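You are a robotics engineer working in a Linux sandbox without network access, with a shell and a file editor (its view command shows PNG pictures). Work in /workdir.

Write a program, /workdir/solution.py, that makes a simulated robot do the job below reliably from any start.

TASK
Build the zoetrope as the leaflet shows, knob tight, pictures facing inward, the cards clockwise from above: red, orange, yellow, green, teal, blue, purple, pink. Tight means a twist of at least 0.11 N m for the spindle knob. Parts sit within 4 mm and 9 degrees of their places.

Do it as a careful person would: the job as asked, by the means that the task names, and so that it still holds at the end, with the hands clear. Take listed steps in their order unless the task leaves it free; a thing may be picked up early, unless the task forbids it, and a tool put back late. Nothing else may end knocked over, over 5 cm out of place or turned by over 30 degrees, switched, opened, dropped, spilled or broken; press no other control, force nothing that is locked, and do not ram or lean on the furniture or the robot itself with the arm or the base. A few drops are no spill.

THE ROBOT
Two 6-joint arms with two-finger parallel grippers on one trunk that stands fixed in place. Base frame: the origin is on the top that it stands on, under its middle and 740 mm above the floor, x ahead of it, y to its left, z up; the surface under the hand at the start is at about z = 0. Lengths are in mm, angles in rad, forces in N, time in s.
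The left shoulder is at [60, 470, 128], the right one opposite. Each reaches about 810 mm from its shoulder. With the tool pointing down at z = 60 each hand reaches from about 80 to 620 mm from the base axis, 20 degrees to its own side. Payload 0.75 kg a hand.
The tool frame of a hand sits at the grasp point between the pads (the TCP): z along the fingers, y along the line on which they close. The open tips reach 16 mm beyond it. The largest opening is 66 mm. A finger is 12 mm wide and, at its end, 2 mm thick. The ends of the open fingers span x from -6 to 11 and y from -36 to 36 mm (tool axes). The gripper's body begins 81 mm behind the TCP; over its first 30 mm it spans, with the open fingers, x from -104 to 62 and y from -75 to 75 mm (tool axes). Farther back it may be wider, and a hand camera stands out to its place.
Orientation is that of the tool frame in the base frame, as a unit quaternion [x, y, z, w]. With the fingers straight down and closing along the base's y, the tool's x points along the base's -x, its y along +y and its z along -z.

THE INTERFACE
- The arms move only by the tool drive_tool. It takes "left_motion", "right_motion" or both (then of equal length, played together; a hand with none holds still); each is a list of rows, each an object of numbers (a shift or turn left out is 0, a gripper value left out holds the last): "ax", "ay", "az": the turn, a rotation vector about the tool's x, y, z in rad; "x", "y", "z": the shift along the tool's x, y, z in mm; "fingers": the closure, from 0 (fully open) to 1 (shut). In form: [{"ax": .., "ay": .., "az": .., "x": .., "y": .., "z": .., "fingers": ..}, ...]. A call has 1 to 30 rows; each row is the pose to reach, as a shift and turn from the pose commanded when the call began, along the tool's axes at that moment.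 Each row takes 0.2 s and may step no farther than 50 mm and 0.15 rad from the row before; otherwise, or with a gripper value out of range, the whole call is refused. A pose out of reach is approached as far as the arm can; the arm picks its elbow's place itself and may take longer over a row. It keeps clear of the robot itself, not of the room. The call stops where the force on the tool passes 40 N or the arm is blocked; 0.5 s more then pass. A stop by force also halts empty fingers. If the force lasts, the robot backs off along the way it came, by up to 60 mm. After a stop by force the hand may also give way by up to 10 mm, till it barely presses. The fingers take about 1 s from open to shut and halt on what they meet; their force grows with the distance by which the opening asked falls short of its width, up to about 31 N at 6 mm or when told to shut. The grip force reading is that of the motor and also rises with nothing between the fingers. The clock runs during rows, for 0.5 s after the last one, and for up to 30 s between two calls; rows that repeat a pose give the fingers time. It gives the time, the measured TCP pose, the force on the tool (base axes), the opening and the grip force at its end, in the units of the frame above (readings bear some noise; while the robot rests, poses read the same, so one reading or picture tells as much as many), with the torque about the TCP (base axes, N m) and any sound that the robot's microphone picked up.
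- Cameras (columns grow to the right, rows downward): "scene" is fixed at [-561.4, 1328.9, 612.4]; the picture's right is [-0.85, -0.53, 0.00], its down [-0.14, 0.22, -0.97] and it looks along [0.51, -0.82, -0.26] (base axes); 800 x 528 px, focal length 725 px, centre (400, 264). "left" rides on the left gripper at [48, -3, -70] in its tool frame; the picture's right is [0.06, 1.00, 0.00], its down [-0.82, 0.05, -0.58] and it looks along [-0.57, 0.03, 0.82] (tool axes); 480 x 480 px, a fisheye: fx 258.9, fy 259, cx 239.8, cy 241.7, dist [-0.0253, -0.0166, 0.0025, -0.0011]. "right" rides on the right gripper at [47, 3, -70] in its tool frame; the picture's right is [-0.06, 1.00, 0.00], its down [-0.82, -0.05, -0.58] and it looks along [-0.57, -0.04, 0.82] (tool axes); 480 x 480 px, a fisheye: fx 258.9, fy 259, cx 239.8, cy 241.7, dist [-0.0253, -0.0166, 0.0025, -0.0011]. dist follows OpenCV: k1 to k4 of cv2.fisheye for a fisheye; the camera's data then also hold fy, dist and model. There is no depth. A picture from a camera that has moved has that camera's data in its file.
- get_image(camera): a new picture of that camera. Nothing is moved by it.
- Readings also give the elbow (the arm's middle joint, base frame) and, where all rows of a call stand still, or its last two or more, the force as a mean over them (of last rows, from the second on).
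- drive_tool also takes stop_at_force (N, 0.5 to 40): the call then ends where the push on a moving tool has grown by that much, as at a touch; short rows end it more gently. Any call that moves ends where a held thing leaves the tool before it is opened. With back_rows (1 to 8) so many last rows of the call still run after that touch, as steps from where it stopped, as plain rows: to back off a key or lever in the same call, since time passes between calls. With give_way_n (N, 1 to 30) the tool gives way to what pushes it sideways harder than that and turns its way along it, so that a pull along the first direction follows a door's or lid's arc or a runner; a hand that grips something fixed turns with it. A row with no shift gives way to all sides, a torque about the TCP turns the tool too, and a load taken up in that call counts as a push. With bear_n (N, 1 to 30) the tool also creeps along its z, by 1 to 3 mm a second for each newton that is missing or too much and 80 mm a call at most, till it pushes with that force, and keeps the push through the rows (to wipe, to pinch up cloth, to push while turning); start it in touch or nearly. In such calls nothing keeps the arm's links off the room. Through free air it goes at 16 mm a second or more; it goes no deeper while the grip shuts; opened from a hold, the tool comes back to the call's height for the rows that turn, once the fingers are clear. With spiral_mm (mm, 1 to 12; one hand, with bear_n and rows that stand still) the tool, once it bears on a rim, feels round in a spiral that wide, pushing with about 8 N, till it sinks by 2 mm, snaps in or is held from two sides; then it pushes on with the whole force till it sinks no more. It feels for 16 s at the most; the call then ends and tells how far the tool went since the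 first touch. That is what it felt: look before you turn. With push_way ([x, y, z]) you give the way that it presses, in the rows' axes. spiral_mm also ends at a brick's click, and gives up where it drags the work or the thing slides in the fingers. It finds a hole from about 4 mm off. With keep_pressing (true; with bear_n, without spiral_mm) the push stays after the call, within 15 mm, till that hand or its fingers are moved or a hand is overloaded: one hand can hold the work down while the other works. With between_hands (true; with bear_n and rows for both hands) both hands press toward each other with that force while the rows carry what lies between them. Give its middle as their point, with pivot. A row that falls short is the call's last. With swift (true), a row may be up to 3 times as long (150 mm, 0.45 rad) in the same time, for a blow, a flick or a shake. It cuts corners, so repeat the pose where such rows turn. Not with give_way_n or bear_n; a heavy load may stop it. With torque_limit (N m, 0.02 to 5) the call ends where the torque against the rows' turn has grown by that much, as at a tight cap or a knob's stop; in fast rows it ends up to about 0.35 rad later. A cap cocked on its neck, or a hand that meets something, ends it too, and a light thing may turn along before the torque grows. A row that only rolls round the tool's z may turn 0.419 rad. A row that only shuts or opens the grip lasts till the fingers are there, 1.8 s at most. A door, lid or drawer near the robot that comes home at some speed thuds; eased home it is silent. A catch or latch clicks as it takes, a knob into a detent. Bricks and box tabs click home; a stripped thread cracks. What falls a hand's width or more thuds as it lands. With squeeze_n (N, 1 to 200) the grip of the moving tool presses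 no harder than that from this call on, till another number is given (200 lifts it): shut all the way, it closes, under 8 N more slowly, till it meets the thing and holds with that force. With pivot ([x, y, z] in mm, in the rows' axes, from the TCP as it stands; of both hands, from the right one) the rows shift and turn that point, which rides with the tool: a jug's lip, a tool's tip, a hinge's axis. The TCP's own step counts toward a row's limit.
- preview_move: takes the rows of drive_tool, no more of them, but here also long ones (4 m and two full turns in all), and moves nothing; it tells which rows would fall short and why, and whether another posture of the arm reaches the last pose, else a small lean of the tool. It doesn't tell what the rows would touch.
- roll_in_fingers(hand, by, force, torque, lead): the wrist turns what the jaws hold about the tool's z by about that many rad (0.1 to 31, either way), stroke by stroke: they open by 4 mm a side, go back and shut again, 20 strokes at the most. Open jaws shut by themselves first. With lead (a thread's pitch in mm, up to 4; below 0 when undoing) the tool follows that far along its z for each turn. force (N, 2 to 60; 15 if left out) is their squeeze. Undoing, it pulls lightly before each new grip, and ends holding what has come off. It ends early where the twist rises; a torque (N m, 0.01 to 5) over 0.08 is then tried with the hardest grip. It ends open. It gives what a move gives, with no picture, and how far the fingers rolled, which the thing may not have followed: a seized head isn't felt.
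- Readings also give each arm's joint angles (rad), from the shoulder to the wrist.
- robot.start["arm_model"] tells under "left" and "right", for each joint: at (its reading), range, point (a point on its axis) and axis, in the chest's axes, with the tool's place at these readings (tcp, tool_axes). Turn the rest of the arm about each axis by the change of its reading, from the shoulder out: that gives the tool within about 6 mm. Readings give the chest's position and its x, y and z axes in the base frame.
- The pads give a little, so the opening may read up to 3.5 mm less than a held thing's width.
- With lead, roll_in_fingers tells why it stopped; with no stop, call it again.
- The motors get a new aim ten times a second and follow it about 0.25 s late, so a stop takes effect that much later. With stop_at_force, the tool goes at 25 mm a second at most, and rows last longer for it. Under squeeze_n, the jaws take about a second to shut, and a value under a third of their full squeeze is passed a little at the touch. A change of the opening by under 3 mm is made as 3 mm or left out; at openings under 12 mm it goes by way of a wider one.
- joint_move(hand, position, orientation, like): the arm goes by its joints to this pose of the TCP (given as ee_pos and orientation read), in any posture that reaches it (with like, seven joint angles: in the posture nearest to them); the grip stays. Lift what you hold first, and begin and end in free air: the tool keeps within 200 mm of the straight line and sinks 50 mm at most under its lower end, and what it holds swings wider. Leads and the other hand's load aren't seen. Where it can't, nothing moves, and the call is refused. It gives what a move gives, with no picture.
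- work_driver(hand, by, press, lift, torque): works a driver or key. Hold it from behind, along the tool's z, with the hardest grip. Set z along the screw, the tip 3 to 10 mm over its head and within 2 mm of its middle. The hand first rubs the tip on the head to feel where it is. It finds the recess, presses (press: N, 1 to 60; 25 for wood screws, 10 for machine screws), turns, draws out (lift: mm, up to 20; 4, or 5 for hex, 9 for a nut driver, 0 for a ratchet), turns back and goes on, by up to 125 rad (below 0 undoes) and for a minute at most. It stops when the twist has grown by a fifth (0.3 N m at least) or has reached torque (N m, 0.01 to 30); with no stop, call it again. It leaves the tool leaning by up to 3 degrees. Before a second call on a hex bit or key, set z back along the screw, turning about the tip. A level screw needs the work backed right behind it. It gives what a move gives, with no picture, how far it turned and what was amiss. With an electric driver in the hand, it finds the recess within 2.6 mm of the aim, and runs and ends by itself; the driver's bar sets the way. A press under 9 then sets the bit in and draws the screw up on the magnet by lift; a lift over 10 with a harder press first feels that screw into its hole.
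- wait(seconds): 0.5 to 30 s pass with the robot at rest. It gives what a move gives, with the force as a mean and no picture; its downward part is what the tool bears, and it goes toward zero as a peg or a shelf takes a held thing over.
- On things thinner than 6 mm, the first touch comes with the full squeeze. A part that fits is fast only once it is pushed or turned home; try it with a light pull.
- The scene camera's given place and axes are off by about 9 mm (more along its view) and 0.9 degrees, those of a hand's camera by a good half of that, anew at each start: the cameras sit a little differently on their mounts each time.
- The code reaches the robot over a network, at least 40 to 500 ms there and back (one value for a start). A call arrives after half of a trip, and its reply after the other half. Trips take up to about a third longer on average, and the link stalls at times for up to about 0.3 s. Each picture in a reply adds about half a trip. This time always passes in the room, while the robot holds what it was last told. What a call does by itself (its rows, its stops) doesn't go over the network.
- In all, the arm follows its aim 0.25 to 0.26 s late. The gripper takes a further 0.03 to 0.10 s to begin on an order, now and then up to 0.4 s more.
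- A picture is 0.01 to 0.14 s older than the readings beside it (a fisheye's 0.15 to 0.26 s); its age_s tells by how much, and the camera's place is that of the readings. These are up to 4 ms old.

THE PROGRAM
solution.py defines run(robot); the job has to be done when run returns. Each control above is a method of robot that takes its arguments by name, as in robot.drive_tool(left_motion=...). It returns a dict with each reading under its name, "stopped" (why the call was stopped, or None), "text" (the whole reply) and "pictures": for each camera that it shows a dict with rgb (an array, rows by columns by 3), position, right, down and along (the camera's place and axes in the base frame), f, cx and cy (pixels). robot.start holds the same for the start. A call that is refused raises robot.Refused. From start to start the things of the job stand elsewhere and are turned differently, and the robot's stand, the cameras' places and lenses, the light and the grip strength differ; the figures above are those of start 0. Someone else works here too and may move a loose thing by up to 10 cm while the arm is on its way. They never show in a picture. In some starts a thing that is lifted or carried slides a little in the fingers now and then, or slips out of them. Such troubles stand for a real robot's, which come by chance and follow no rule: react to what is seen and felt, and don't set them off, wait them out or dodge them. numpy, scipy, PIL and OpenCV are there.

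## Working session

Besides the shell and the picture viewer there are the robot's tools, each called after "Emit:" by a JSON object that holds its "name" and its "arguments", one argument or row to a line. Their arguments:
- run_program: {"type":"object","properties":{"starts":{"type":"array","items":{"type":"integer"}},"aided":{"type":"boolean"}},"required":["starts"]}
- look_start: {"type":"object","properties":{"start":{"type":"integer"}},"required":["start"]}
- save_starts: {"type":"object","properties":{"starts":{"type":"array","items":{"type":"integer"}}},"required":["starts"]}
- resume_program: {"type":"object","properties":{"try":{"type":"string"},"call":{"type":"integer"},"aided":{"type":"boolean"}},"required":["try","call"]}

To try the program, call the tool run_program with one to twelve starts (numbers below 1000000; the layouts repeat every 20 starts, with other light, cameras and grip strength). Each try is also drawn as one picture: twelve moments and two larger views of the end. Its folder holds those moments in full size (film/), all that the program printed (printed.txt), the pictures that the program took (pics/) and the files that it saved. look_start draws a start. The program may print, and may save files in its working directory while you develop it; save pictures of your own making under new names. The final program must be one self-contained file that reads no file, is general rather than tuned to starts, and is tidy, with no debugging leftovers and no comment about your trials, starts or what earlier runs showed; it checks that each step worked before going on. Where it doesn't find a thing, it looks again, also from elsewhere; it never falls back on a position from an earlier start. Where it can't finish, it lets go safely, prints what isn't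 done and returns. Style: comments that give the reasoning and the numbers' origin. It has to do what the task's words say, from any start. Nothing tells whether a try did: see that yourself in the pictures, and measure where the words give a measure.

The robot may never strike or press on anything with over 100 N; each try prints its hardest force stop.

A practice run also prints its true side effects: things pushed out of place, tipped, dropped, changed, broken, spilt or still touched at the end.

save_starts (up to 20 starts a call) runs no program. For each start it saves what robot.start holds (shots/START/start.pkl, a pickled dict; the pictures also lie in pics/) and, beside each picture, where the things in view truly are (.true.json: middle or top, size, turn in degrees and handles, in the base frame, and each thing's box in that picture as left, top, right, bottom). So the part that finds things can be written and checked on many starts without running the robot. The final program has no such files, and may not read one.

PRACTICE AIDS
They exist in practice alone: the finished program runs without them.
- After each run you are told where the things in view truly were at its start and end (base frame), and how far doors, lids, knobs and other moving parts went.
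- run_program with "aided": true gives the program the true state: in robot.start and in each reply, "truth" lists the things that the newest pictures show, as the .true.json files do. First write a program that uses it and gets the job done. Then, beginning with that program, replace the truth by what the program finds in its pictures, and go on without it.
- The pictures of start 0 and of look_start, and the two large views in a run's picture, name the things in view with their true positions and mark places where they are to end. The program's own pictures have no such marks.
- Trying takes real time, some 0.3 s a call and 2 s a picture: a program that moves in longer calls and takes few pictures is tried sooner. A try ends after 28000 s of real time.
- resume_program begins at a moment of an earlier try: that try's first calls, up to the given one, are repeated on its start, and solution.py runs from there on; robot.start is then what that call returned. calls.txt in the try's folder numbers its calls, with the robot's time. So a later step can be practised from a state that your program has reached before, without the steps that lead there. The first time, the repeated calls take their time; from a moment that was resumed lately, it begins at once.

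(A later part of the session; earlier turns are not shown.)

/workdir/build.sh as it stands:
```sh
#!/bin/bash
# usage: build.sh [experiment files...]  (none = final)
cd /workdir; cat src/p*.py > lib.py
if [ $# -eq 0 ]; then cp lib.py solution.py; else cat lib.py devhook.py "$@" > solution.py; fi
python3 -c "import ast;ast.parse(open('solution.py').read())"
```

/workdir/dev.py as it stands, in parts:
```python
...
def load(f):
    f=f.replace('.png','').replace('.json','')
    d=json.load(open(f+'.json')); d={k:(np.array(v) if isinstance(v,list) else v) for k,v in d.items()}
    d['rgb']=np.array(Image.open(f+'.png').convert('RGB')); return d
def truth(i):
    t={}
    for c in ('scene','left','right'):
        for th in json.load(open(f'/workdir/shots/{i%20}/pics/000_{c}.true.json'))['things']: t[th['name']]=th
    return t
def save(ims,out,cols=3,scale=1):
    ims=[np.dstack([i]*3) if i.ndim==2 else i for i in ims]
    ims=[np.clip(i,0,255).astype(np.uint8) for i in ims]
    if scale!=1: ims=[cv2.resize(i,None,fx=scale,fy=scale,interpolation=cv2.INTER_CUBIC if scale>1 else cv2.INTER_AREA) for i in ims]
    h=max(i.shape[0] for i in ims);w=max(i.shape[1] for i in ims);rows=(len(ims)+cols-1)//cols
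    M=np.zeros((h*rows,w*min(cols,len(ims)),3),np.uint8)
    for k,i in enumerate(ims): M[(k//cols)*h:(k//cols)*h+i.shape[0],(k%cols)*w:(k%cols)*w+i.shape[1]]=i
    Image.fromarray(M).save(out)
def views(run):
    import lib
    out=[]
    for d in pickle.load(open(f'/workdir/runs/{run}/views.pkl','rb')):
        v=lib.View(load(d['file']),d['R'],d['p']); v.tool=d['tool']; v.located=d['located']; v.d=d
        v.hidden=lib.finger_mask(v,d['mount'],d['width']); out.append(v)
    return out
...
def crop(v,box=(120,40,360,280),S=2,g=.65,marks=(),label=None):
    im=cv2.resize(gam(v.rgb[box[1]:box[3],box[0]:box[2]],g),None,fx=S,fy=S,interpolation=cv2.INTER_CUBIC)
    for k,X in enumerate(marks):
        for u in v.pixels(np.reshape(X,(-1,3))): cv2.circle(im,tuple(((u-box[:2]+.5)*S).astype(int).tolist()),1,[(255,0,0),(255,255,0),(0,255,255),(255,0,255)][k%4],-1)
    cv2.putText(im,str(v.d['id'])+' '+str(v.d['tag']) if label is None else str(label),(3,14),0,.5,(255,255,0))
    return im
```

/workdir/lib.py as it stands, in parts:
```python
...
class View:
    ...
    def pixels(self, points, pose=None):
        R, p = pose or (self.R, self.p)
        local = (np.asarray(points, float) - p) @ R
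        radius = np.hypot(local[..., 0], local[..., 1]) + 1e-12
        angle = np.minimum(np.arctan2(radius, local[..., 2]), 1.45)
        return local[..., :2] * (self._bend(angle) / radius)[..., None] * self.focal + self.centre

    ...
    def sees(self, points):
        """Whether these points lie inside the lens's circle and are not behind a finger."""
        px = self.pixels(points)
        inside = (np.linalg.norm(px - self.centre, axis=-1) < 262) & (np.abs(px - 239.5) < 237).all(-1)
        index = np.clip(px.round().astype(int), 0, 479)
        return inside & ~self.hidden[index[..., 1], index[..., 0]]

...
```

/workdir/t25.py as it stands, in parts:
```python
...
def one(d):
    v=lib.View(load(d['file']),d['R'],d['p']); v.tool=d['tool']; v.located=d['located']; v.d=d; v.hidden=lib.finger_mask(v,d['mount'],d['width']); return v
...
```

```bash
cd /workdir && sed -n 300,570p src/p4_job.py
```

```text
        else:
            edges = [turntable_edges()] + [face_edges(KNOB) + [UP * (KNOB.home - HUB.home), 0 * UP, 0 * UP]] * (KNOB.name in self.done)
            pose, match = fit_part([view], np.vstack(edges), (at_height(self.table[0], HUB.home), self.table[1]),
                                   [1, 1, 0.2], [0.015, 0.015, 0.03], (4, 3, 2))
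            if match > 0.4:
                self.table = pose
                self.stand = (at_height(pose[0], STAND_TOP), self.stand[1])

    def put_on_spindle(self, arm):
        """Threads the held part on the spindle. The knob stays in the hand, resting on the thread."""
        part = arm.load

        def mouth():
            return arm.held[0] - arm.held[1][:, 2] * part.height / 2

        def axes():
            return hand_down(arm.outward(self.stand[0]), lean_for(arm.held[1][:, 2]))

        def aim(z):
            def at(view):
                self.check_load(arm, view)
                if part is not HUB:    # which hides the stand
                    self.see_stand(view)
                return self.spindle(z), axes()
            return at

        self.travel(arm, (self.spindle(SPINDLE_TOP + 30) - axes() @ mouth(), axes()))
        arm.move((self.spindle(SPINDLE_TOP + 16) - axes() @ mouth(), axes()), stride=5)
        view = self.line_up(arm, mouth, aim(SPINDLE_TOP + 4), 0.55)
        # The knob's bore takes 5 mm of the tip before its thread bears; the others go on to the shaft.
        self.lower(arm, view, mouth(), SPINDLE_TOP - (7 if part is KNOB else 8))
        view = self.look(arm)
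        self.check_load(arm, view)
        if (view.tool[0] + view.tool[1] @ mouth())[2] > SPINDLE_TOP - 2.5:
            raise Trouble(f"the {part.name} has missed the spindle")
        if part is KNOB:
            return arm.move(raised(arm.pose(), -1.5), stride=3)    # some 1 N, for the thread to take
        # The stand is light and the fit is close, so the hand would rock it on the way down:
        # the part slides the last bit by itself.
        arm.nudge(mouth(), self.spindle(0) - view.tool[0] - view.tool[1] @ mouth(), 0)
        self.lower(arm, view, mouth(), part.home - part.height / 2 + (8 if part is COLLAR else 16), 4)
        self.look(arm)
        arm.release(2 * part.radius + 14)

    def height_on_spindle(self, view, part):
        """The height of the part's middle, or None if it is not on the spindle."""
        edges = {COLLAR: ring(COLLAR.radius, COLLAR.height / 2), HUB: ring(DISC_R, DISC_LEVEL, 64),
                 KNOB: ring(BRASS_R, KNOB.height / 2, 24, -1)}[part]    # the knob is as dark as the shaded disc
        fits = [fit_part([view], edges, (self.spindle(z), np.eye(3)), [0.3, 0.3, 3], 0, (3, 2))
                for z in np.arange(part.home, SPINDLE_TOP + part.height / 2 + 3, 2)]
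        pose, match = max(fits, key=lambda fit: fit[1])
        return pose[0][2] if match > 0.5 else None

    def mount(self, part):
        arm = self.left if self.left.load is part else self.right if self.right.load is part else self.pick(part)
        for _ in range(2):
            if not self.fits_spindle(arm, part, lean_for(arm.held[1][:, 2])):
                self.set_down(arm)
                arm = self.pick(part)
        self.put_on_spindle(arm)
        if part is KNOB:
            return self.tighten()
        arm.move(raised(arm.pose(), 135 - arm.pose()[0][2]), stride=12)
        view = self.look(arm)
        height = self.height_on_spindle(view, part)
        if height is None or height > part.home + (6 if part is COLLAR else 2):
            raise Trouble(f"the {part.name} is not down on the spindle")
        if part is HUB:
            self.table = (self.spindle(HUB.home), about_z(slot_phase(view, self.spindle(DISC_TOP))))
        self.see_stand(view)

    # --- the knob ---

    def centre_hand(self, wrist, z, tolerance):
        """Brings the right hand's axis on to the spindle's, at this height of the fingertips and with its last joint at wrist."""
        arm, axes = self.right, hand_down(self.right.outward(self.stand[0]) - wrist)

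        def aim(view):
            self.see_stand(view)
            return self.spindle(z), axes

        return self.line_up(arm, lambda: TIP * UP, aim, tolerance)

    def twist(self):
        """The torque about the vertical, as the mean of some noisy readings."""
        readings = [self.right.reply["right_torque"][2]]
        for _ in range(3):
            readings.append(self.robot.wait(seconds=0.5)["right_torque"][2])
        return np.mean(readings)

    def tighten(self):
        """Screws the knob down in strokes of the wrist. The seat comes abruptly, and pads that slip on
        it would drag the light stand along, so the strokes are slow and end on the torque."""
        arm, reach = self.right, 2.6
        for _ in range(14):    # the thread takes six turns
            stopped = arm.roll(reach - arm.q[5], 0.1, torque_limit=0.06)
            arm.release(2 * KNOB.radius + 12)
            view = self.look(arm)
            height = self.height_on_spindle(view, KNOB)
            if height is None:
                raise Trouble("the knob has come off the spindle")
            if stopped and height < KNOB.home + 1.2:
                break
            arm.roll(-reach - arm.q[5], 0.4)
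            self.centre_hand(-reach, max(height - 4.5, SHAFT_TOP + 4), 0.7)
            arm.grip(0)
        else:
            raise Trouble("the knob does not come to its seat")
        arm.roll(-arm.q[5], 0.4)
        self.centre_hand(0, SHAFT_TOP + 4, 0.7)
        arm.grip(0)
        twists = []
        for _ in range(20):    # the twist grows by 0.014 N m a step
            arm.roll(0.02, 0.02)
            twists.append(self.twist())
            if np.mean(twists[-2:]) > TWIST_WANTED:
                break
        arm.release(2 * KNOB.radius + 12)
        if max(twists) < 0.15:
            raise Trouble("the knob is not tight")

    # --- the cards ---

    def seat(self, colour):
        """The pose of a card in its slot; the slots follow each other clockwise from the red one."""
        turn = about_z(-list(CARDS).index(colour) * np.pi / 4)
        return compose(self.table, (turn @ [SLOT_R, 0, DISC_LEVEL - TAB_H + CARD_H], turn))

    def see_ring(self):
        """Looks into the ring from right above the spindle, where no card hides another or a slot.
        Returns the colours that stand in their slots, all the way down and with the picture inward."""
        arm, axes = self.right, hand_down(-50 * DEG, -12 * DEG)
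        self.travel(arm, (self.spindle(265) - axes @ arm.mount[1], axes), FULL_OPENING)
        view = self.look(arm)
        self.see_stand(view)
        view.hidden = finger_mask(view, arm.mount, arm.width)
        return [colour for colour in CARDS if stands_there(view, colour, self.seat(colour))]

    def turn_table(self, angle):
        """Turns the turntable by its hub. The light grip passes the narrower knob without touching it."""
        arm = self.right
        self.travel(arm, (self.spindle(150), hand_down(arm.outward(self.stand[0]) - angle / 2)), 40)
        self.centre_hand(angle / 2, 118, 1.5)
        self.centre_hand(angle / 2, DISC_TOP + 15, 0.7)
        if abs(arm.grip(0, 6) + 0.5 - 2 * HUB.radius) < 1.8:
            before = arm.q[5]
            arm.roll(-angle, 0.08)
            self.table = (self.table[0], about_z(yaw_of(self.table[1]) + before - arm.q[5]))
        arm.grip(40)
        arm.move(raised(arm.pose(), 70), stride=10)

    def present(self, colour, arm):
        """Turns the card's slot to the arm's station."""
        for _ in range(4):
            angle = wrap(STATION[arm.hand] - yaw_of(self.seat(colour)[1]))
            if abs(angle) < 7 * DEG:
                return
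            self.turn_table(angle)
            self.see_ring()
        raise Trouble("the turntable does not turn")

    def card_hand(self, arm, card):
        """The hand's axes for a card in this pose: the camera looks along the card, away from the arm."""
        return hand_down(yaw_of(card[1]) + (np.pi / 2 if arm is self.right else -np.pi / 2), CARD_LEAN)

    def pick_card(self, colour, arm):
        card = (self.holders[colour], np.eye(3))
        axes = self.card_hand(arm, card)
        place = card[0] - CARD_PINCH * UP
        self.travel(arm, (place + 55 * UP - axes @ PINCH, axes), 20)
        self.look(arm)
        arm.move((place + 24 * UP - axes @ PINCH, axes), stride=8)
        view = self.line_up(arm, lambda: PINCH, lambda view: (place, axes), np.array([1.2, 0.7]))
        if not 0.8 < arm.grip(0) < 3.6:
            arm.release(20)
            raise Trouble(f"the fingers have missed the {colour} card")
        held = within(view.tool, card)
        up = unit(held[1][:, 2] * [1, 0, 1])
        normal = np.array([0, np.sign(held[1][1, 0]), 0])
        arm.load, arm.held = colour, (held[0] * [1, 0, 1], np.c_[normal, np.cross(up, normal), up])
        arm.move(raised(arm.pose(), 26), stride=5)

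    def insert_card(self, arm):
        colour = arm.load

        def foot():
            return arm.held[0] - arm.held[1][:, 2] * CARD_H

        def over_slot(height, outside=0.0):
            top, own = self.seat(colour)
            return top + own @ [outside, 0, TAB_H - CARD_H] + height * UP, about_z(yaw_of(own)) @ arm.held[1].T

        def hand_at(place, axes):
            return place - axes @ foot(), axes

        def aim(view):
            self.see_stand(view)
            return over_slot(4)

        # The card is measured just outside the ring, where nothing wooden lies behind its edge.
        self.travel(arm, hand_at(*over_slot(30, 16)))
        view = self.look(arm)
        if arm.width < 0.8:
            raise Trouble(f"the {colour} card has slipped out of the fingers")
        arm.held = fit_held_card(view, arm.held, PINCH)
        self.see_stand(view)
        arm.move(hand_at(*over_slot(25, 3)), hand_at(*over_slot(14)), stride=5)
        view = self.line_up(arm, foot, aim, np.array([1.1, 0.45]))
        self.lower(arm, view, foot(), over_slot(-TAB_H - 1.5)[0][2])
        view = self.look(arm)
        if (view.tool[0] + view.tool[1] @ foot())[2] > DISC_TOP - 5.5:
            raise Trouble(f"the {colour} card has missed its slot")
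        arm.release(16)
        arm.move(raised(arm.pose(), 35), stride=8)
        self.seated.append(colour)

    def add_card(self, colour):
        top = self.holders[colour]
        arm = self.left if top[1] > self.stand[0][1] else self.right
        if not self.seated:    # any slot will do for the first card
            self.table = (self.table[0], about_z(STATION[arm.hand] + wrap(yaw_of(self.table[1]) - STATION[arm.hand], np.pi / 4)))
        if arm.load is None:
            self.present(colour, arm)
            self.pick_card(colour, arm)
        self.insert_card(arm)

    def steps(self):
        yield "survey", self.survey
        yield COLLAR.name, lambda: self.mount(COLLAR)
        yield "room for the turntable", self.make_room
        yield HUB.name, lambda: self.mount(HUB)
        yield KNOB.name, lambda: self.mount(KNOB)
        for colour in CARDS:
            yield colour + " card", lambda: self.add_card(colour)

    def recover(self):
        """Takes the hands straight up out of whatever went wrong."""
        for arm in (self.left, self.right):
            if arm.load is not None and arm.width < 0.8:
                arm.release(40)
            if arm.pose()[0][2] < self.headroom(arm) - 5:
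                arm.move(raised(arm.pose(), 30), stride=6)

    def work(self):
        for name, step in self.steps():
            for attempt in range(4):
                try:
                    if name not in self.done:
                        step()
                        self.done.append(name)
                except Trouble:
                    if attempt == 3:
                        raise
                    self.recover()
        self.see_ring()


def run(robot):
    job = Job(robot)
    try:
        job.work()
    except Trouble as trouble:
        print("Not finished:", trouble)
    job.park(job.left)
    job.park(job.right)
```

```bash
cd /workdir && cat devhook.py dev.py lg.sh sm.py t23.py t26.py t25.py
```

```text
# ======== DEV ONLY ========
import pickle, os, time, traceback, glob
np.set_printoptions(precision=1, suppress=True, linewidth=200)
class Spy:
    def __init__(s, robot): s.r = robot; s.start = robot.start; s.Refused = robot.Refused; s.n = 0; s.npic = 0; s.truth = {}; s.t = 0; s.eat(robot.start)
    def eat(s, r):
        for t in r.get('truth') or []: s.truth[t['name']] = t
        s.t = r.get('time_s', s.t)
    def __getattr__(s, name):
        if name.startswith('__') or name == 'r': raise AttributeError(name)
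        def call(**k):
            r = getattr(s.r, name)(**k); s.n += 1; s.eat(r)
            if name == 'get_image': s.npic += 1
            extra = [l for l in r['text'].split('\n') if not l.startswith(('time_s', 'left_', 'right_', 'chest', 'left joints', 'right joints', 'taken'))]
            if (extra or r['stopped']) and name != 'preview_move': log('    [%d %s %.0fs]' % (s.n, name, s.t), r['stopped'] or '', ' | '.join(extra)[:400])
            return r
        return call
    def __getstate__(s): return dict(n=s.n, truth=s.truth, t=s.t, npic=s.npic, o=s.__dict__.get('o'))
    def __setstate__(s, d): s.__dict__.update(d)
VIEWS = []
_look = Arm.look
def _devlook(self, picture=None):
    v = _look(self, picture)
    fs = sorted(glob.glob('pics/*_%s.png' % self.hand), key=lambda f: int(os.path.basename(f).split('_')[0]))
    v.id = len(VIEWS)
    VIEWS.append(dict(id=v.id, hand=self.hand, file=os.path.abspath(fs[-1 if picture is None else 0]) if fs else None, R=v.R, p=v.p, tool=v.tool, located=v.located, mount=self.mount, width=self.width, n=self.robot.n, pred=self.pose(), q=self.q, truth=dict(self.robot.truth), tag=getattr(self, 'tag', '')))
    pickle.dump(VIEWS, open('views.pkl', 'wb'))
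    return v
Arm.look = _devlook
def tilt(R): return np.degrees(np.r_[R[0, 2], R[1, 2], np.arctan2(-R[0, 1], R[1, 1])])
def checkpoint(obj, spy, name):
    def conv(o):
        if isinstance(o, (Arm, Calibration)) or type(o).__name__ in ('Job', 'Spy', 'Part', 'Card', 'Grip'):
            if id(o) in memo: return ('ref', memo[id(o)])
            memo[id(o)] = len(memo); k = memo[id(o)]
            d = o.__getstate__() if isinstance(o, Spy) else o.__dict__
            return ('obj', k, type(o).__name__, {a: conv(b) for a, b in d.items() if a != 'reply'})
        if isinstance(o, View): return ('val', None)
        if isinstance(o, Round): return ('round', o.name)
        if isinstance(o, dict): return ('items', [(conv(a), conv(b)) for a, b in o.items()])
        if isinstance(o, dict): return ('dict', {a: conv(b) for a, b in o.items()})
        if isinstance(o, list): return ('list', [conv(b) for b in o])
        return ('val', o)
    memo = {}
    pickle.dump(conv(obj), open('ck_%s.pkl' % name, 'wb')); log('CHECKPOINT', name, 'call', spy.n, 't', spy.t)
def restore(path, robot):
    memo = {}
    def conv(t):
        if t[0] == 'ref': return memo[t[1]]
        if t[0] == 'obj':
            o = object.__new__(globals()[t[2]]); memo[t[1]] = o
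            o.__dict__.update({a: conv(b) for a, b in t[3].items()})
            if t[2] == 'Spy': o.__dict__.update(r=robot, start=robot.start, Refused=robot.Refused)
            if t[2] == 'Arm': o.reply = robot.start
            return o
        if t[0] == 'round': return {p.name: p for p in (COLLAR, HUB, KNOB)}[t[1]]
        if t[0] == 'items': return {conv(a): conv(b) for a, b in t[1]}
        if t[0] == 'dict': return {a: conv(b) for a, b in t[1].items()}
        if t[0] == 'list': return [conv(b) for b in t[1]]
        return t[1]
    return conv(pickle.load(open(path, 'rb')))
import json,numpy as np,cv2,pickle,glob,os,re
from PIL import Image
def load(f):
    f=f.replace('.png','').replace('.json','')
    d=json.load(open(f+'.json')); d={k:(np.array(v) if isinstance(v,list) else v) for k,v in d.items()}
    d['rgb']=np.array(Image.open(f+'.png').convert('RGB')); return d
def truth(i):
    t={}
    for c in ('scene','left','right'):
        for th in json.load(open(f'/workdir/shots/{i%20}/pics/000_{c}.true.json'))['things']: t[th['name']]=th
    return t
def save(ims,out,cols=3,scale=1):
    ims=[np.dstack([i]*3) if i.ndim==2 else i for i in ims]
    ims=[np.clip(i,0,255).astype(np.uint8) for i in ims]
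    if scale!=1: ims=[cv2.resize(i,None,fx=scale,fy=scale,interpolation=cv2.INTER_CUBIC if scale>1 else cv2.INTER_AREA) for i in ims]
    h=max(i.shape[0] for i in ims);w=max(i.shape[1] for i in ims);rows=(len(ims)+cols-1)//cols
    M=np.zeros((h*rows,w*min(cols,len(ims)),3),np.uint8)
    for k,i in enumerate(ims): M[(k//cols)*h:(k//cols)*h+i.shape[0],(k%cols)*w:(k%cols)*w+i.shape[1]]=i
    Image.fromarray(M).save(out)
def views(run):
    import lib
    out=[]
    for d in pickle.load(open(f'/workdir/runs/{run}/views.pkl','rb')):
        v=lib.View(load(d['file']),d['R'],d['p']); v.tool=d['tool']; v.located=d['located']; v.d=d
        v.hidden=lib.finger_mask(v,d['mount'],d['width']); out.append(v)
    return out
def gam(im,g=.65): return (255*(np.clip(im,0,255)/255)**g).astype(np.uint8)
def rectify(v,c,ex,ey,half,res,g=.6,tick=10):
    a=np.arange(-half[0],half[0],res); b=np.arange(-half[1],half[1],res)
    X=np.array(c,float)+a[None,:,None]*np.array(ex)+b[:,None,None]*np.array(ey)
    u=v.pixels(X).astype(np.float32)
    im=cv2.remap(gam(v.rgb,g),u[...,0],u[...,1],cv2.INTER_CUBIC)
    if tick:
      for k in range(-int(half[0]//tick)*tick,int(half[0]),tick):
        x=int((k+half[0])/res); cv2.line(im,(x,0),(x,8),(255,255,0)); cv2.putText(im,str(k),(x-8,20),0,.35,(255,255,0))
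      for k in range(-int(half[1]//tick)*tick,int(half[1]),tick):
        x=int((k+half[1])/res); cv2.line(im,(0,x),(8,x),(255,255,0)); cv2.putText(im,str(k),(10,x+4),0,.35,(255,255,0))
    return im
def crop(v,box=(120,40,360,280),S=2,g=.65,marks=(),label=None):
    im=cv2.resize(gam(v.rgb[box[1]:box[3],box[0]:box[2]],g),None,fx=S,fy=S,interpolation=cv2.INTER_CUBIC)
    for k,X in enumerate(marks):
        for u in v.pixels(np.reshape(X,(-1,3))): cv2.circle(im,tuple(((u-box[:2]+.5)*S).astype(int).tolist()),1,[(255,0,0),(255,255,0),(0,255,255),(255,0,255)][k%4],-1)
    cv2.putText(im,str(v.d['id'])+' '+str(v.d['tag']) if label is None else str(label),(3,14),0,.5,(255,255,0))
    return im
#!/bin/bash
# lg.sh run from-pattern [to-pattern] : compact view of a log
awk -v a="$2" -v b="$3" '($0~a){p=1} (b!="" && p && $0~b && !($0~a)){exit} p' /workdir/runs/$1/log.txt | sed -E 's/-> None//; s/ +/ /g; s/\[ /[/g; s/ \]/]/g; s/-0\. /0 /g; s/\. / /g; s/\.\]/]/g; s/ (right|left) -> / /; s/^ //' | cut -c1-190
import sys,re,glob,pickle,numpy as np
for d in sorted(glob.glob('runs/%s_*'%sys.argv[1]),key=lambda s:int(s.split('start')[1])):
    L=open(d+'/log.txt').read(); ls=L.split('\n')
    tr=[]
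    for l in ls:
        if 'TROUBLE' in l:
            m=l.split('TROUBLE ')[1]
            if not tr or tr[-1][1]!=m or l.startswith(tr[-1][0]): tr.append((l.split('TROUBLE')[0],m))
    ev=re.findall(r'\[(\d+) drive_tool[^\]]*\] stopped in row \d+ \(\w+ hand\): (?!the torque)([^;]*)',L)
    tw=re.findall(r'twist +-> ([-\d.]+)',L); kn=re.findall(r'KNOB T:.* y(-?\d+)',L)
    end=[l for l in ls if l.startswith('END')]
    V=pickle.load(open(d+'/views.pkl','rb')); T=V[-1]['truth']; c=np.array(T['slotted turntable']['centre'])
    cards=' '.join('%.0f/%d'%(np.hypot(*(np.array(t['centre'])-c)[:2])-62,t['tilt']) for n,t in ((n,T.get(n+' picture card')) for n in 'red orange yellow green teal blue purple pink'.split()) if t and t['centre'][2]>70)
    print(d[5:], end[0].split(']')[-1] if end else 'running','| unloc',L.count('UNLOC'),'| ring no',len(re.findall(r'ring \w+ False',L)),'| tw',' '.join(t[1:4] for t in tw),'| knob',*kn[-8:][::7],'| cards',cards)
    if tr or ev: print('    ',[m for _,m in tr],ev)
    snd=set(re.findall(r'(?:sound|heard|microphone)[^|\n]*',L))
    if snd: print('    ',snd)
import sys,re
for r in sys.argv[1:]:
    L=open(f'runs/{r}/log.txt').read().split('CHECKPOINT ')
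    for b in L:
        if 'insert_card' not in b: continue
        name=b.split()[0]; ins=b[b.index('insert_card'):]; out=[]; last=''
        for l in ins.split('\n'):
            l=re.sub(r' +',' ',l).replace('[ ','[').replace(' ]',']')
            if 'look' in l: last=l; v=re.search(r'v\d+',l).group(); t=re.search(r' t(\d+)',l)
            if 'held card' in l: out.append('%s %s t%s'%(v,l[l.index('foot')+5:],t and t.group(1)))
            if 'line_up ->' in l: out.append('|'+v)
        print(r[-2:],name,'; '.join(out),'END',last[last.index('T:'):] if 'T:' in last else '')
from t25 import *
R=[]
for run in sys.argv[1:]:
    for c,D,ids,prior,cen in cases(run):
        d=(cen.mean(0)-(prior[0]-40*prior[1][:,2]))@prior[1]; v=one(D[ids[0]]); f=fit_held_card(v,prior,PINCH); s=np.sign(prior[1][0,1])
        e=((f[0]-40*f[1][:,2])-cen.mean(0))@prior[1]; foot=((f[0]-80*f[1][:,2])-(prior[0]-80*prior[1][:,2]))@prior[1]
        R.append([foot[0],foot[1]*s,e[2],d[2]])
        if abs(foot[1])>1.2 or abs(e[2])>1.3 or d[2]<-2: print(run,c,ids[0],np.array(R[-1]))
R=np.array(R); print(np.round(R.mean(0),2).tolist(),np.round(R.std(0),2).tolist())
from dev import *
from lib import *
import lib,sys,pickle
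np.set_printoptions(precision=1,suppress=True,linewidth=200)
def one(d):
    v=lib.View(load(d['file']),d['R'],d['p']); v.tool=d['tool']; v.located=d['located']; v.d=d; v.hidden=lib.finger_mask(v,d['mount'],d['width']); return v
def cases(run):
    D=pickle.load(open(f'runs/{run}/views.pkl','rb')); L=open(f'runs/{run}/log.txt').read()
    o=np.r_[D[0]['truth']['zoetrope kit board']['centre'][:2],0]
    for b in L.split('CHECKPOINT '):
        c=b.split()[0] if b.strip() else ''
        if c not in CARDS or 'insert_card' not in b: continue
        g=int(re.findall(r'line_up -> v(\d+)',b[:b.index('insert_card')])[-1]); ins=b[b.index('insert_card'):]
        top=np.array(D[g]['truth'][c+' picture card']['centre'])-o+[0,0,40]
        h=within(D[g]['tool'],(top,np.eye(3))); up=unit(h[1][:,2]*[1,0,1]); n=np.array([0,np.sign(h[1][1,0]),0]); prior=(h[0]*[1,0,1],np.c_[n,np.cross(up,n),up])
        first=ins.split('lower')[0]; ids=[int(x) for x in re.findall(r'look \w+ -> v(\d+)',first)]
        cen=np.array([within(D[i]['tool'],(np.array(D[i]['truth'][c+' picture card']['centre'])-o,np.eye(3)))[0] for i in ids])
        yield c,D,ids,prior,cen
if __name__=='__main__':
  ims=[]
  for run in ['021_start3','021_start5','022_start1','022_start2','022_start4','022_start7','022_start8']:
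    for c,D,ids,prior,cen in cases(run):
        d=(cen.mean(0)-(prior[0]-40*prior[1][:,2]))@prior[1]; v=one(D[ids[0]]); f=fit_held_card(v,prior,PINCH); e=((f[0]-40*f[1][:,2])-cen.mean(0))@prior[1]
        if run[-1] in '378' or abs(d[1:]).max()>2: print(run[-1],c,D[ids[0]]['hand'][0],'true-prior(n,t,up)',d,'tilt',D[ids[0]]['truth'][c+' picture card']['tilt'],'fit-true',e)
        if run in('022_start8','022_start7') and c in('teal','blue','green'):
            p=(cen.mean(0)+40*prior[1][:,2],prior[1]); vh=v.from_hand(); s=np.sign(within(p,(vh.p,vh.R))[0][1])
            ims.append(crop(vh,(205,70,275,330),4,marks=[p[0]+np.array([[x,y*s,z] for x in(-1.5,1.5) for y,z in((-22,0),(22,0),(22,-72),(22,-36))])@p[1].T]))
  save(ims,'v/a.png',6)
```

```bash
cd /workdir && python3 sm.py 022; for s in 0 6 12; do echo == $s; ./lg.sh 022_start$s 'CHECKPOINT room' | grep -v '^passes' | head -40; done
```

```text
022_start0  106 150.8 30 | unloc 0 | ring no 0 | tw  | knob 97 | cards 
     ['no way of the hands leads there', 'no way of the hands leads there', 'no way of the hands leads there', 'no way of the hands leads there'] []
022_start1  1001 1206.8 266 | unloc 1 | ring no 0 | tw .00 .10 .14 .13 .15 .16 .19 .19 | knob -150 -149 | cards 0/0 0/0 0/0 0/0 0/0 0/0 -1/0 -0/0
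     ['the right arm does not reach [ 13.   4. 112.]', 'the red card has missed its slot', 'the left hand does not come to rest where it should', 'the green card has missed its slot', 'the left hand does not come to rest where it should', 'the blue card has missed its slot'] []
022_start2  869 1322.7 233 | unloc 1 | ring no 1 | tw .00 .10 .12 .14 .14 .16 .17 .19 .18 | knob -117 -116 | cards -1/0 0/0 0/0 -3/5 0/0 0/0 0/0 -0/0
     ['the red card has missed its slot', 'the red card has missed its slot', 'the orange card has missed its slot', 'the green card has missed its slot', 'the green card has missed its slot', 'the green card has missed its slot'] []
022_start4  1064 1407.6 277 | unloc 5 | ring no 1 | tw .02 .13 .15 .17 .16 .18 .15 .20 .20 | knob 108 109 | cards 0/0 0/0 0/0 -3/4 0/0 -0/0 -1/0 -0/0
     ['the left hand does not come to rest where it should', 'the left hand does not come to rest where it should', 'the yellow card has missed its slot', 'the teal card has missed its slot'] []
022_start6  459 455.1 93 | unloc 0 | ring no 0 | tw  | knob 74 | cards 
     ['the knob is nowhere to be seen', 'the knob is nowhere to be seen', 'the knob is nowhere to be seen', 'the knob is nowhere to be seen'] []
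022_start7  756 1251.5 195 | unloc 0 | ring no 5 | tw .01 .14 .18 .18 | knob 19 20 | cards 0/0 -3/5 -3/5 -3/5 0/0 -0/0 0/0 -0/0
     ['the blue card has missed its slot', 'the blue card has missed its slot', 'the pink card has missed its slot'] []
022_start8  812 1129.9 216 | unloc 0 | ring no 0 | tw .01 .11 .12 .15 .17 .19 .17 .18 .19 | knob -147 -147 | cards 0/0 -0/0 0/0 0/0 0/0 1/0 0/0 0/0
     ['the teal card has missed its slot', 'the blue card has missed its slot', 'the pink card has missed its slot'] []
022_start12  422 579.3 111 | unloc 0 | ring no 0 | tw  | knob 98 | cards 
     ['the knob could not be picked up', 'the knob could not be picked up', 'the knob could not be picked up', 'the knob could not be picked up'] []
== 0
CHECKPOINT room call 62 t 89.1
KNOB T:[122 -348 10] y97 t33
CHECKPOINT turntable call 62 t 89.1
KNOB T:[122 -348 10] y97 t33
mount turntable [call 62 t 89]
pick turntable [call 62 t 89]
move right ([-70 -320 215] R[0 0 20]) err [-1.1 0.2 0.7]
choose_grasp turntable -> (left ([-63.5 309.3 39.1] R[10.5 -10.5 -45])) 
move left ([-63.5 309.3 128] R[10.5 -10.5 -45]) err [0.1 0.1 2.7]
look v20 [-64.3 310.6 130.2][10.5 -10.5 -44.7] w46.4 
sight (v20) turntable -> ([-63.1 307.8 21.8] R[0.1 0 14.5]) T:[-63 308 22] y104 t0
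move left ([-63.6 308.3 85] R[10.5 -10.5 -45]) 14 err [0.1 0.6 0.5]
look v21 [-63.1 310 85.3][10.5 -10.4 -45.3] w46.4 
sight (v21 v20) turntable -> ([-63.1 308 21.9] R[0.1 0 14.5]) T:[-63 308 22] y104 t0
move left ([-63.6 308.5 60.1] R[10.5 -10.5 -45]) 6 err [0.4 0.7 0.1]
look v22 [-63.4 309 60.6][10.6 -10.4 -45] w46.4 
sight (v22 v21) turntable -> ([-63.1 307.9 22] R[0.1 0 14.5]) T:[-63 308 22] y104 t0
move left ([-63.6 308.4 40.2] R[10.5 -10.5 -45]) 4 err [-0.2 -0.4 -0.3]
look v23 [-63.7 308.5 39.7][10.3 -10.5 -44.8] w46.4 
sight (v23) turntable -> ([-63.1 307.9 21.8] R[0.1 0 14.5]) T:[-63 308 22] y104 t0
grip 0 15 -> 28.500 
move left ([-63.6 308.5 69.8] R[10.3 -10.5 -44.6]) 8 err [-0.9 0.5 0.4]
close_on left turntable v23 -> True 
pick -> left 
put_on_spindle left [call 78 t 115]
move left ([9.2 -0.1 145.9] R[7.4 -12.8 -59.9]) err [-0.6 0.8 -1]
move left ([9.2 -0.1 131.9] R[7.4 -12.8 -59.9]) 5 err [-1 -0.6 -0.8]
line_up left 0.550 [call 80 t 121]
look v24 [2.9 -1.1 128.1][7 -12.5 -60.4] w28.5 T:[3 -2 110] y89 t0
check_load left v24 [3.5 0.1 19.3] lean 17.7 at [3.7 -2.3 108.5] T:[3 -2 110] y89 t0
move left ([8.3 1.3 121.4] R[8.7 -15.1 -60]) 3 err [-0.8 -0.2 -1.1]
look v25 [7.1 0.3 120.7][8.8 -15 -60.1] w28.5 T:[8 -1 103] y89 t3
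check_load left v25 [3.5 0.1 19.4] lean 18.0 at [8.5 -1.8 101.2] T:[8 -1 103] y89 t3
look v26 [7.8 2.4 120.9][9 -14.4 -60.1] w28.5 T:[9 1 103] y89 t3
check_load left v26 [3.5 0.1 19.4] lean 18.0 at [9.3 0.5 101.3] T:[9 1 103] y89 t3
look v27 [7.3 1.2 122.6][8.8 -14.8 -60.1] w28.5 T:[8 0 105] y89 t3
check_load left v27 [3.5 0.1 19.4] lean 18.1 at [8.7 -0.9 103.1] T:[8 0 105] y89 t3
look v28 [7.5 1 123.2][8.9 -14.8 -60.1] w28.5 T:[9 0 105] y89 t3
check_load left v28 [3.5 0.1 19.4] lean 18.1 at [8.9 -1.1 103.7] T:[9 0 105] y89 t3
line_up -> v28 
== 6
CHECKPOINT room call 59 t 71.5
KNOB T:[-136 56 11] y74 t40
search knob [call 59 t 72]
move right ([0 0 190] R[0 0 55.5]) err [-0.4 -1.1 -1.7]
look v19 [1.1 -1.9 188.8][-0.3 -0.1 55.1] w66.0 
move right ([-60 0 190] R[0 0 61.3]) err [-0.6 0 -1.3]
look v20 [-59.7 -0.5 187.6][-0.2 -0.3 61.2] w66.0 
move right ([-60 -130 190] R[0 0 51.7]) err [1.2 0.5 1.1]
look v21 [-58.9 -130.2 188.9][0 -0.3 52] w66.0 
move right ([-70 -320 215] R[0 0 20]) err [-0.5 1.9 0.7]
move left ([-60 130 190] R[0 0 -59.1]) err [-0.6 -0.8 -1.2]
look v22 [-62.7 129.5 188.4][-0.2 0.1 -59.4] w66.0 
move left ([-70 370 215] R[0 0 -20]) err [0.8 0.3 0.1]
move right ([90 -130 190] R[0 0 37.4]) err [0.2 -1.7 -2]
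look v23 [90.4 -132.1 187.6][0.2 -0.1 37.1] w66.0 
move right ([-70 -320 215] R[0 0 20]) err [-1.6 0.9 0.5]
move left ([90 130 190] R[0 0 -45.7]) err [-0.7 0.5 -0.7]
look v24 [88.9 131.6 190.8][-0.4 -0.1 -45.5] w66.0 
move left ([-70 370 215] R[0 0 -20]) err [0.2 0.7 0.9]
move right ([-190 -130 190] R[0 0 70.8]) err [2.7 -0.6 -1.4]
look v25 [-187.7 -130 190.3][0.1 -0.2 70.8] w66.0 
move right ([-70 -320 215] R[0 0 20]) err [-1.7 1.2 -0.9]
move right ([-60 -260 190] R[0 0 34.9]) err [-1.6 -1 -1.1]
look v26 [-60.5 -261.2 187.6][-0.2 -0.4 34.7] w66.0 
move left ([-60 260 190] R[0 0 -48.3]) err [-0.4 1.3 -0.2]
look v27 [-58.7 260.6 192][0.4 0 -48.6] w66.0 
move left ([-70 370 215] R[0 0 -20]) err [1.3 0 -0.9]
move right ([90 -260 190] R[0 0 23]) err [-0.8 0.3 -1.3]
look v28 [89.3 -259.5 188.6][-0.1 0 23] w66.0 
move right ([-70 -320 215] R[0 0 20]) err [1.3 -0.4 0.5]
move left ([90 260 190] R[0 0 -34.2]) err [0.2 1.3 -1.6]
look v29 [91.7 260.1 188][-0.6 0.4 -34.2] PRED [0.9 -0.6 -0.1] w66.0 
move left ([-70 370 215] R[0 0 -20]) err [-0.5 -0.9 0.7]
move right ([-190 -260 190] R[0 0 58]) err [0.2 -0.1 1]
[123 drive_tool 130s] the right upper arm leant on something, up to 8 N
look v30 [-189.8 -259.6 191.8][-0.2 0.3 58] w66.0 
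[125 drive_tool 132s] the right upper arm leant on something, up to 8 N
move right ([-70 -320 215] R[0 0 20]) err [-1.6 -1.1 -0.5]
move left ([-190 260 190] R[0 0 -69.3]) err [0.1 0.7 0.6]
look v31 [-191.2 260.8 190.9][0.1 0.1 -69.3] w66.0 
== 12
CHECKPOINT room call 86 t 106.8
KNOB T:[-68 -4 14] y98 t0
pick knob [call 86 t 107]
choose_grasp knob -> (right ([-67.8 -4.1 25] R[0 0 -0])) 
move right ([-67.8 -4.1 128] R[0 0 -0]) err [0.5 -0.8 -0.4]
look v18 [-68.6 -4.4 126.9][0.1 0 -0] w42.3 
sight (v18) knob -> ([-67.9 -4 14] R[0 0 0]) T:[-68 -4 14] y98 t0
move right ([-67.9 -4 70] R[0 0 -0]) 14 err [-0.6 -0.4 -1.3]
look v19 [-67 -4.7 67.7][0 -0.2 0.1] w42.3 
sight (v19 v18) knob -> ([-67.9 -4 14] R[0 0 -0]) T:[-68 -4 14] y98 t0
move right ([-67.9 -4 45] R[0 0 -0]) 6 err [-0.6 -0.5 -2.1]
look v20 [-68.6 -5.4 41.1][-0.2 -0.3 -0.1] w42.3 
sight (v20 v19) knob T:[-68 -4 14] y98 t0
search knob [-67.8 -4.1 14] [call 96 t 121]
move right ([-67.8 -4.1 190] R[0 0 62]) err [1.2 0.2 -0.1]
look v21 [-67.2 -3.3 191.2][0.1 0.3 62.1] w66.1 
search -> ([-67.9 -4.1 14] R[0 0 0]) 
choose_grasp knob -> (right ([-67.9 -4.1 25] R[0 0 -0])) 
move right ([-67.9 -4.1 128] R[0 0 -0]) err [-1.2 0.1 -0.8]
look v22 [-68.6 -3.7 126.2][0 0.1 0.1] w43.1 
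sight (v22) knob -> ([-67.8 -4 14] R[0 0 0]) T:[-68 -4 14] y98 t0
move right ([-67.8 -4 70] R[0 0 -0]) 14 err [0 -0.5 -0.7]
look v23 [-67 -5.5 67.2][0 -0.5 -0.1] w43.1 
sight (v23 v22) knob -> ([-67.9 -4 14] R[0 0 -0]) T:[-68 -4 14] y98 t0
move right ([-67.9 -4 45] R[0 0 -0]) 6 err [0.6 0 -1.2]
look v24 [-67.2 -5.1 43.8][-0.2 -0.6 -0.1] w43.1 
sight (v24 v23) knob T:[-68 -4 14] y98 t0
search knob [-67.9 -4.1 14] [call 110 t 140]
move right ([-67.9 -4.1 190] R[0 0 62]) err [-1.3 1.3 -2.1]
look v25 [-70.7 -3.3 189.2][-0.4 -0.3 62.3] w66.1 
search -> ([-67.9 -4 14] R[0 0 0]) 
choose_grasp knob -> (right ([-67.9 -4 25] R[0 0 -0])) 
move right ([-67.9 -4 128] R[0 0 -0]) err [1.7 0 -0.6]
look v26 [-65.8 -4.1 126.3][0.3 -0.2 0] w43.1 
sight (v26) knob -> ([-67.9 -3.9 14] R[0 0 0]) T:[-68 -4 14] y98 t0
move right ([-67.9 -3.9 70] R[0 0 -0]) 14 err [1 -0.5 -1.2]
look v27 [-66.9 -5.3 68.1][0 -0.4 -0.2] w43.1 
sight (v27 v26) knob T:[-68 -4 14] y98 t0
search knob [-67.9 -4 14] [call 121 t 156]
move right ([-67.9 -4 190] R[0 0 62]) err [-1.1 0.4 5]
```

```bash
cd /workdir && cat > t27.py <<'E'
from t25 import *
ims=[]
for run,name,ids in (('022_start12','knob',[19,20,24,27]),('022_start6','knob',None),('022_start0','knob',None)):
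    D=pickle.load(open(f'runs/{run}/views.pkl','rb')); o=np.r_[D[0]['truth']['zoetrope kit board']['centre'][:2],0]
    k=[n for n in D[-1]['truth'] if 'knob' in n][0]; c=np.array(D[-1]['truth'][k]['centre'])-o; print(D[-1]['truth'][k])
    if ids is None:
        sc=[(np.linalg.norm(d['p']-c),d['id']) for d in D if d['file'] and one(d).sees(c)] ; ids=[i for _,i in sorted(sc)[:4]]
    for i in ids:
        v=one(D[i]); u=v.pixels(c).round().astype(int); r=int(22*260/np.linalg.norm(v.p-c))+4
        u=np.clip(u,r,480-r); im=crop(v,(u[0]-r,u[1]-r,u[0]+r,u[1]+r),300/(2*r)); ims.append(im)
save(ims,'v/a.png',4)
E
./build.sh devrun.py; python3 t27.py; ./lg.sh 022_start6 'CHECKPOINT room' | grep leant | head -20; grep -c . runs/022_start6/log.txt
```

```text
{'name': 'spindle knob', 'centre': [280.0, -53.0, 14.0], 'size': [27.0, 27.0, 14.0], 'yaw': 98.0, 'tilt': 0, 'foot_top_z': [7.0, 21.0]}
{'name': 'spindle knob', 'centre': [212.0, 7.0, 11.0], 'size': [27.0, 27.0, 14.0], 'yaw': 74.0, 'tilt': 40, 'foot_top_z': [-6.0, 27.0]}
{'name': 'spindle knob', 'centre': [470.0, -397.0, 10.0], 'size': [27.0, 27.0, 14.0], 'yaw': 97.0, 'tilt': 32, 'foot_top_z': [-4.0, 24.0]}
[123 drive_tool 130s] the right upper arm leant on something, up to 8 N
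[125 drive_tool 132s] the right upper arm leant on something, up to 8 N
[223 drive_tool 227s] the right upper arm leant on something, up to 6 N
[225 drive_tool 229s] the right upper arm leant on something, up to 5 N
[322 drive_tool 323s] the right upper arm leant on something, up to 6 N
[323 drive_tool 324s] the right upper arm leant on something, up to 11 N
[325 drive_tool 326s] the right upper arm leant on something, up to 9 N
[422 drive_tool 420s] the right upper arm leant on something, up to 29 N
[423 drive_tool 420s] the right upper arm leant on something, up to 35 N | hardest press of base, trunk or arm so far: 34 N
[425 drive_tool 422s] the right upper arm leant on something, up to 19 N | hardest press of base, trunk or arm so far: 34 N
427
```

View /workdir/v/a.png

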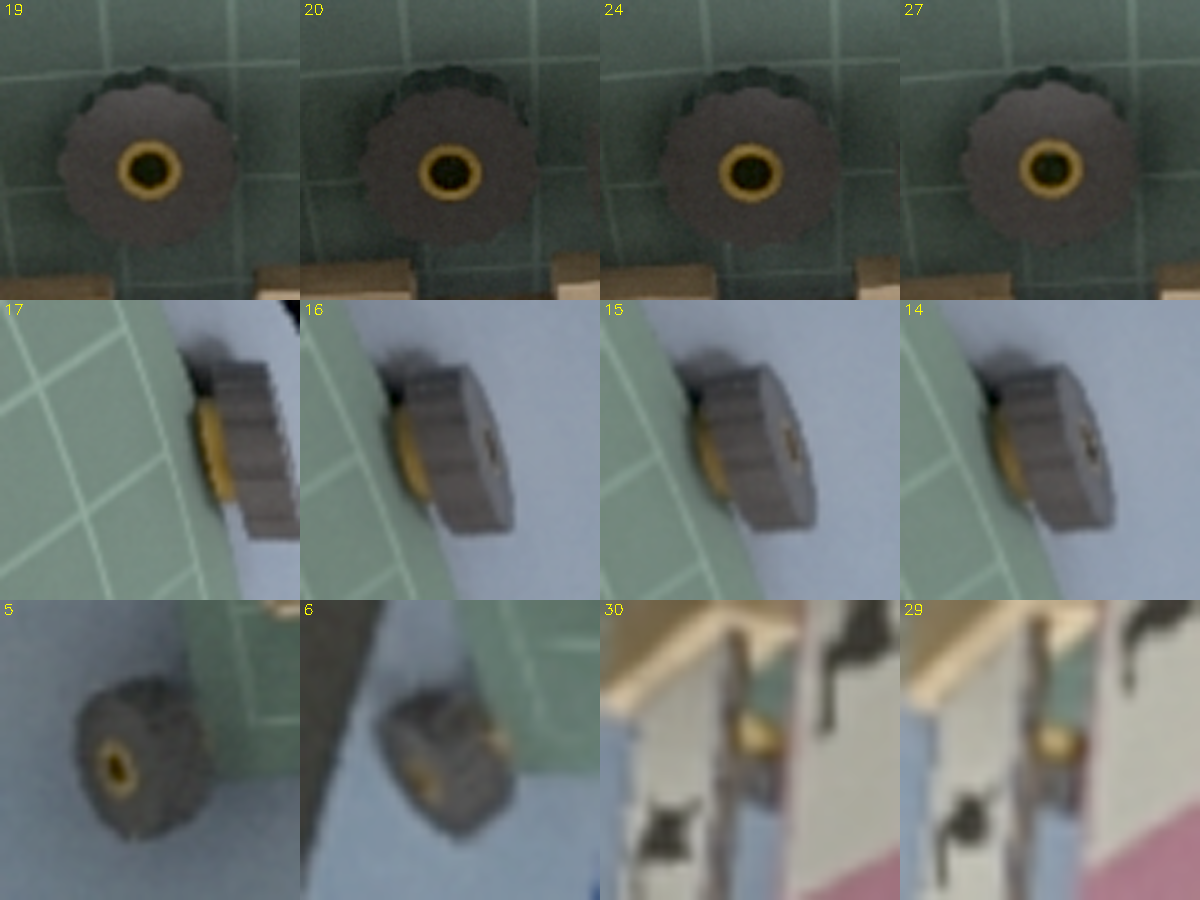

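```bash
cd /workdir && cat > /tmp/a.py <<'E'
import sys; sys.path.insert(0,'/workdir')
from t25 import *
for i in range(20):
    T=truth(i); o=np.r_[T['zoetrope kit board']['centre'][:2],0]
    if i==0: print(list(T))
    g=lambda k:[t for n,t in T.items() if k in n]
    print(i,*[ (k,(np.array(t['centre'])-o).astype(int).tolist(),t['tilt'],)+((t['size'],t['yaw']) if k=='leaflet' else ()) for k in('leaflet','knob','collar','turntable') for t in g(k)[:1]])
D=pickle.load(open('runs/022_start6/views.pkl','rb'))
np.set_printoptions(precision=2)
for d in D[19:40]: print(d['id'],d['hand'],d['tool'][0].round(),d['q'])
s=pickle.load(open('shots/6/start.pkl','rb')); print(np.array(s['arm_model']['right']['range']))
E
python3 /tmp/a.py; ls runs/022_start6 runs/022_start6/film
```

```text
['bearing collar', 'slotted turntable', 'red picture card', 'orange picture card', 'yellow picture card', 'green picture card', 'teal picture card', 'blue picture card', 'purple picture card', 'pink picture card', 'spindle stand', 'zoetrope kit board', 'zoetrope leaflet']
0 ('leaflet', [279, -55, 133], 0, [420.0, 193.0, 265.0], -84.0) ('collar', [-96, -61, 15], 0) ('turntable', [-63, 308, 22], 0)
1 ('leaflet', [305, -87, 133], 0, [420.0, 193.0, 265.0], -94.0) ('knob', [-73, -54, 14], 0) ('collar', [-213, -64, 8], 0) ('turntable', [-84, 199, 22], 0)
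2 ('leaflet', [305, 66, 133], 0, [420.0, 193.0, 265.0], -85.0) ('knob', [-125, -170, 14], 0) ('collar', [-89, -18, 15], 0) ('turntable', [-48, 321, 22], 0)
3 ('leaflet', [271, 124, 133], 0, [420.0, 193.0, 265.0], -96.0) ('knob', [33, -335, 14], 0) ('collar', [-199, -103, 8], 0) ('turntable', [-52, 282, 22], 0)
4 ('leaflet', [300, -2, 133], 0, [420.0, 193.0, 265.0], -81.0) ('knob', [127, -276, 14], 0) ('collar', [-137, -119, 13], 26) ('turntable', [-42, 171, 22], 0)
5 ('leaflet', [260, 57, 133], 0, [420.0, 193.0, 265.0], -88.0) ('knob', [-75, -69, 14], 0) ('collar', [-186, -134, 8], 0) ('turntable', [-87, 228, 22], 0)
6 ('leaflet', [285, 107, 133], 0, [420.0, 193.0, 265.0], -89.0) ('knob', [-136, 56, 11], 40) ('collar', [-126, -82, 15], 0) ('turntable', [-96, 237, 22], 0)
7 ('leaflet', [288, 16, 133], 0, [420.0, 193.0, 265.0], -93.0) ('knob', [-77, -144, 14], 0) ('collar', [-204, -3, 8], 0) ('turntable', [-103, 181, 22], 0)
8 ('leaflet', [291, 118, 133], 0, [420.0, 193.0, 265.0], -92.0) ('knob', [128, -154, 14], 0) ('collar', [-191, -114, 8], 0) ('turntable', [-79, 219, 22], 0)
9 ('leaflet', [294, -22, 133], 0, [420.0, 193.0, 265.0], -101.0) ('knob', [21, -287, 14], 0) ('collar', [-81, -76, 15], 0) ('turntable', [-32, 169, 22], 0)
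10 ('leaflet', [284, 52, 133], 0, [420.0, 193.0, 265.0], -85.0) ('knob', [88, -346, 11], 44) ('collar', [-101, -34, 15], 0) ('turntable', [-37, 312, 22], 0)
11 ('leaflet', [286, 28, 133], 0, [420.0, 193.0, 265.0], -92.0) ('knob', [-37, -127, 14], 0) ('collar', [-123, -125, 15], 0) ('turntable', [-39, 247, 22], 0)
12 ('leaflet', [291, 28, 133], 0, [420.0, 193.0, 265.0], -98.0) ('knob', [-68, -4, 14], 0) ('collar', [-211, -21, 8], 0) ('turntable', [-28, 320, 22], 0)
13 ('leaflet', [290, 103, 133], 0, [420.0, 193.0, 265.0], -94.0) ('knob', [-66, 23, 14], 0) ('collar', [-219, -90, 8], 0) ('turntable', [-62, 222, 22], 0)
14 ('leaflet', [263, -91, 133], 0, [420.0, 193.0, 265.0], -86.0) ('knob', [-51, -192, 14], 0) ('collar', [-139, -118, 12], 23) ('turntable', [-73, 200, 22], 0)
15 ('leaflet', [254, 82, 133], 0, [420.0, 193.0, 265.0], -88.0) ('knob', [-57, -296, 14], 0) ('collar', [-182, -35, 8], 0) ('turntable', [-92, 214, 22], 0)
16 ('leaflet', [274, 48, 133], 0, [420.0, 193.0, 265.0], -97.0) ('knob', [116, -84, 14], 0) ('collar', [-116, -84, 15], 0) ('turntable', [-42, 315, 22], 0)
17 ('leaflet', [288, -119, 133], 0, [420.0, 193.0, 265.0], -85.0) ('knob', [-112, 74, 14], 0) ('collar', [-195, -45, 8], 0) ('turntable', [-104, 212, 22], 0)
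18 ('leaflet', [267, 110, 133], 0, [420.0, 193.0, 265.0], -88.0) ('knob', [-80, 103, 14], 0) ('collar', [-188, -33, 8], 0) ('turntable', [-68, 289, 22], 0)
19 ('leaflet', [296, -86, 133], 0, [420.0, 193.0, 265.0], -100.0) ('knob', [129, -91, 14], 0) ('collar', [-180, -57, 8], 0) ('turntable', [-21, 185, 22], 0)
19 right [  1.  -2. 189.] [ 0.97  0.6   0.83 -0.03  1.75 -0.04]
20 right [-60.  -0. 188.] [ 1.08  0.45  1.08 -0.03  1.64 -0.03]
21 right [ -59. -130.  189.] [ 0.91  0.06  1.63 -0.03  1.48 -0.04]
22 left [-63. 129. 188.] [ 1.07  0.33  1.26 -0.05  1.55  0.1 ]
23 right [  90. -132.  188.] [ 0.66  0.44  1.09 -0.03  1.64 -0.03]
24 left [ 89. 132. 191.] [ 0.82  0.84  0.38 -0.05  1.93  0.09]
25 right [-188. -130.  190.] [ 1.24 -0.14  1.86 -0.03  1.45 -0.04]
26 right [ -61. -261.  188.] [ 0.62 -0.24  1.96 -0.02  1.45 -0.03]
27 left [-59. 261. 192.] [ 0.87 -0.03  1.74 -0.06  1.44  0.09]
28 right [  89. -260.  189.] [ 0.41  0.19  1.45 -0.02  1.52 -0.04]
29 left [ 92. 260. 188.] [ 0.62  0.36  1.22 -0.05  1.57  0.1 ]
30 right [-190. -260.  192.] [ 1.01 -0.55  2.2  -0.02  1.51 -0.04]
31 left [-191.  261.  191.] [ 1.24 -0.25  1.97 -0.06  1.43  0.1 ]
32 right [ -61. -391.  191.] [ 0.14 -0.4   2.1  -0.02  1.48 -0.04]
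33 left [-59. 390. 190.] [ 0.54 -0.3   2.02 -0.05  1.43  0.1 ]
34 right [  91. -390.  189.] [ 0.09  0.1   1.59 -0.02  1.49 -0.04]
35 left [ 92. 389. 188.] [ 0.35  0.15  1.51 -0.05  1.48  0.1 ]
36 right [-190. -392.  192.] [ 0.31 -0.88  2.36 -0.02  1.68 -0.03]
37 left [-190.  391.  190.] [ 0.94 -0.66  2.27 -0.05  1.53  0.09]
38 right [  2.  -0. 189.] [ 0.97  0.6   0.82 -0.02  1.75 -0.04]
39 right [-58.   1. 188.] [ 1.08  0.46  1.07 -0.03  1.65 -0.04]
[[-3.05  3.05]
 [-1.82  1.22]
 [ 0.    0.  ]
 [ 0.03  3.11]
 [-3.05  3.05]
 [-1.83  2.2 ]
 [-3.05  3.05]]
runs/022_start6:
calls.txt
ck_collar.pkl
ck_room.pkl
ck_survey.pkl
film
film.png
log.txt
pics
printed.txt
solution.py
views.pkl

runs/022_start6/film:
00_0s.png
01_23s.png
02_47s.png
03_71s.png
04_95s.png
05_124s.png
06_157s.png
07_202s.png
08_250s.png
09_313s.png
10_388s.png
11_455s.png
```

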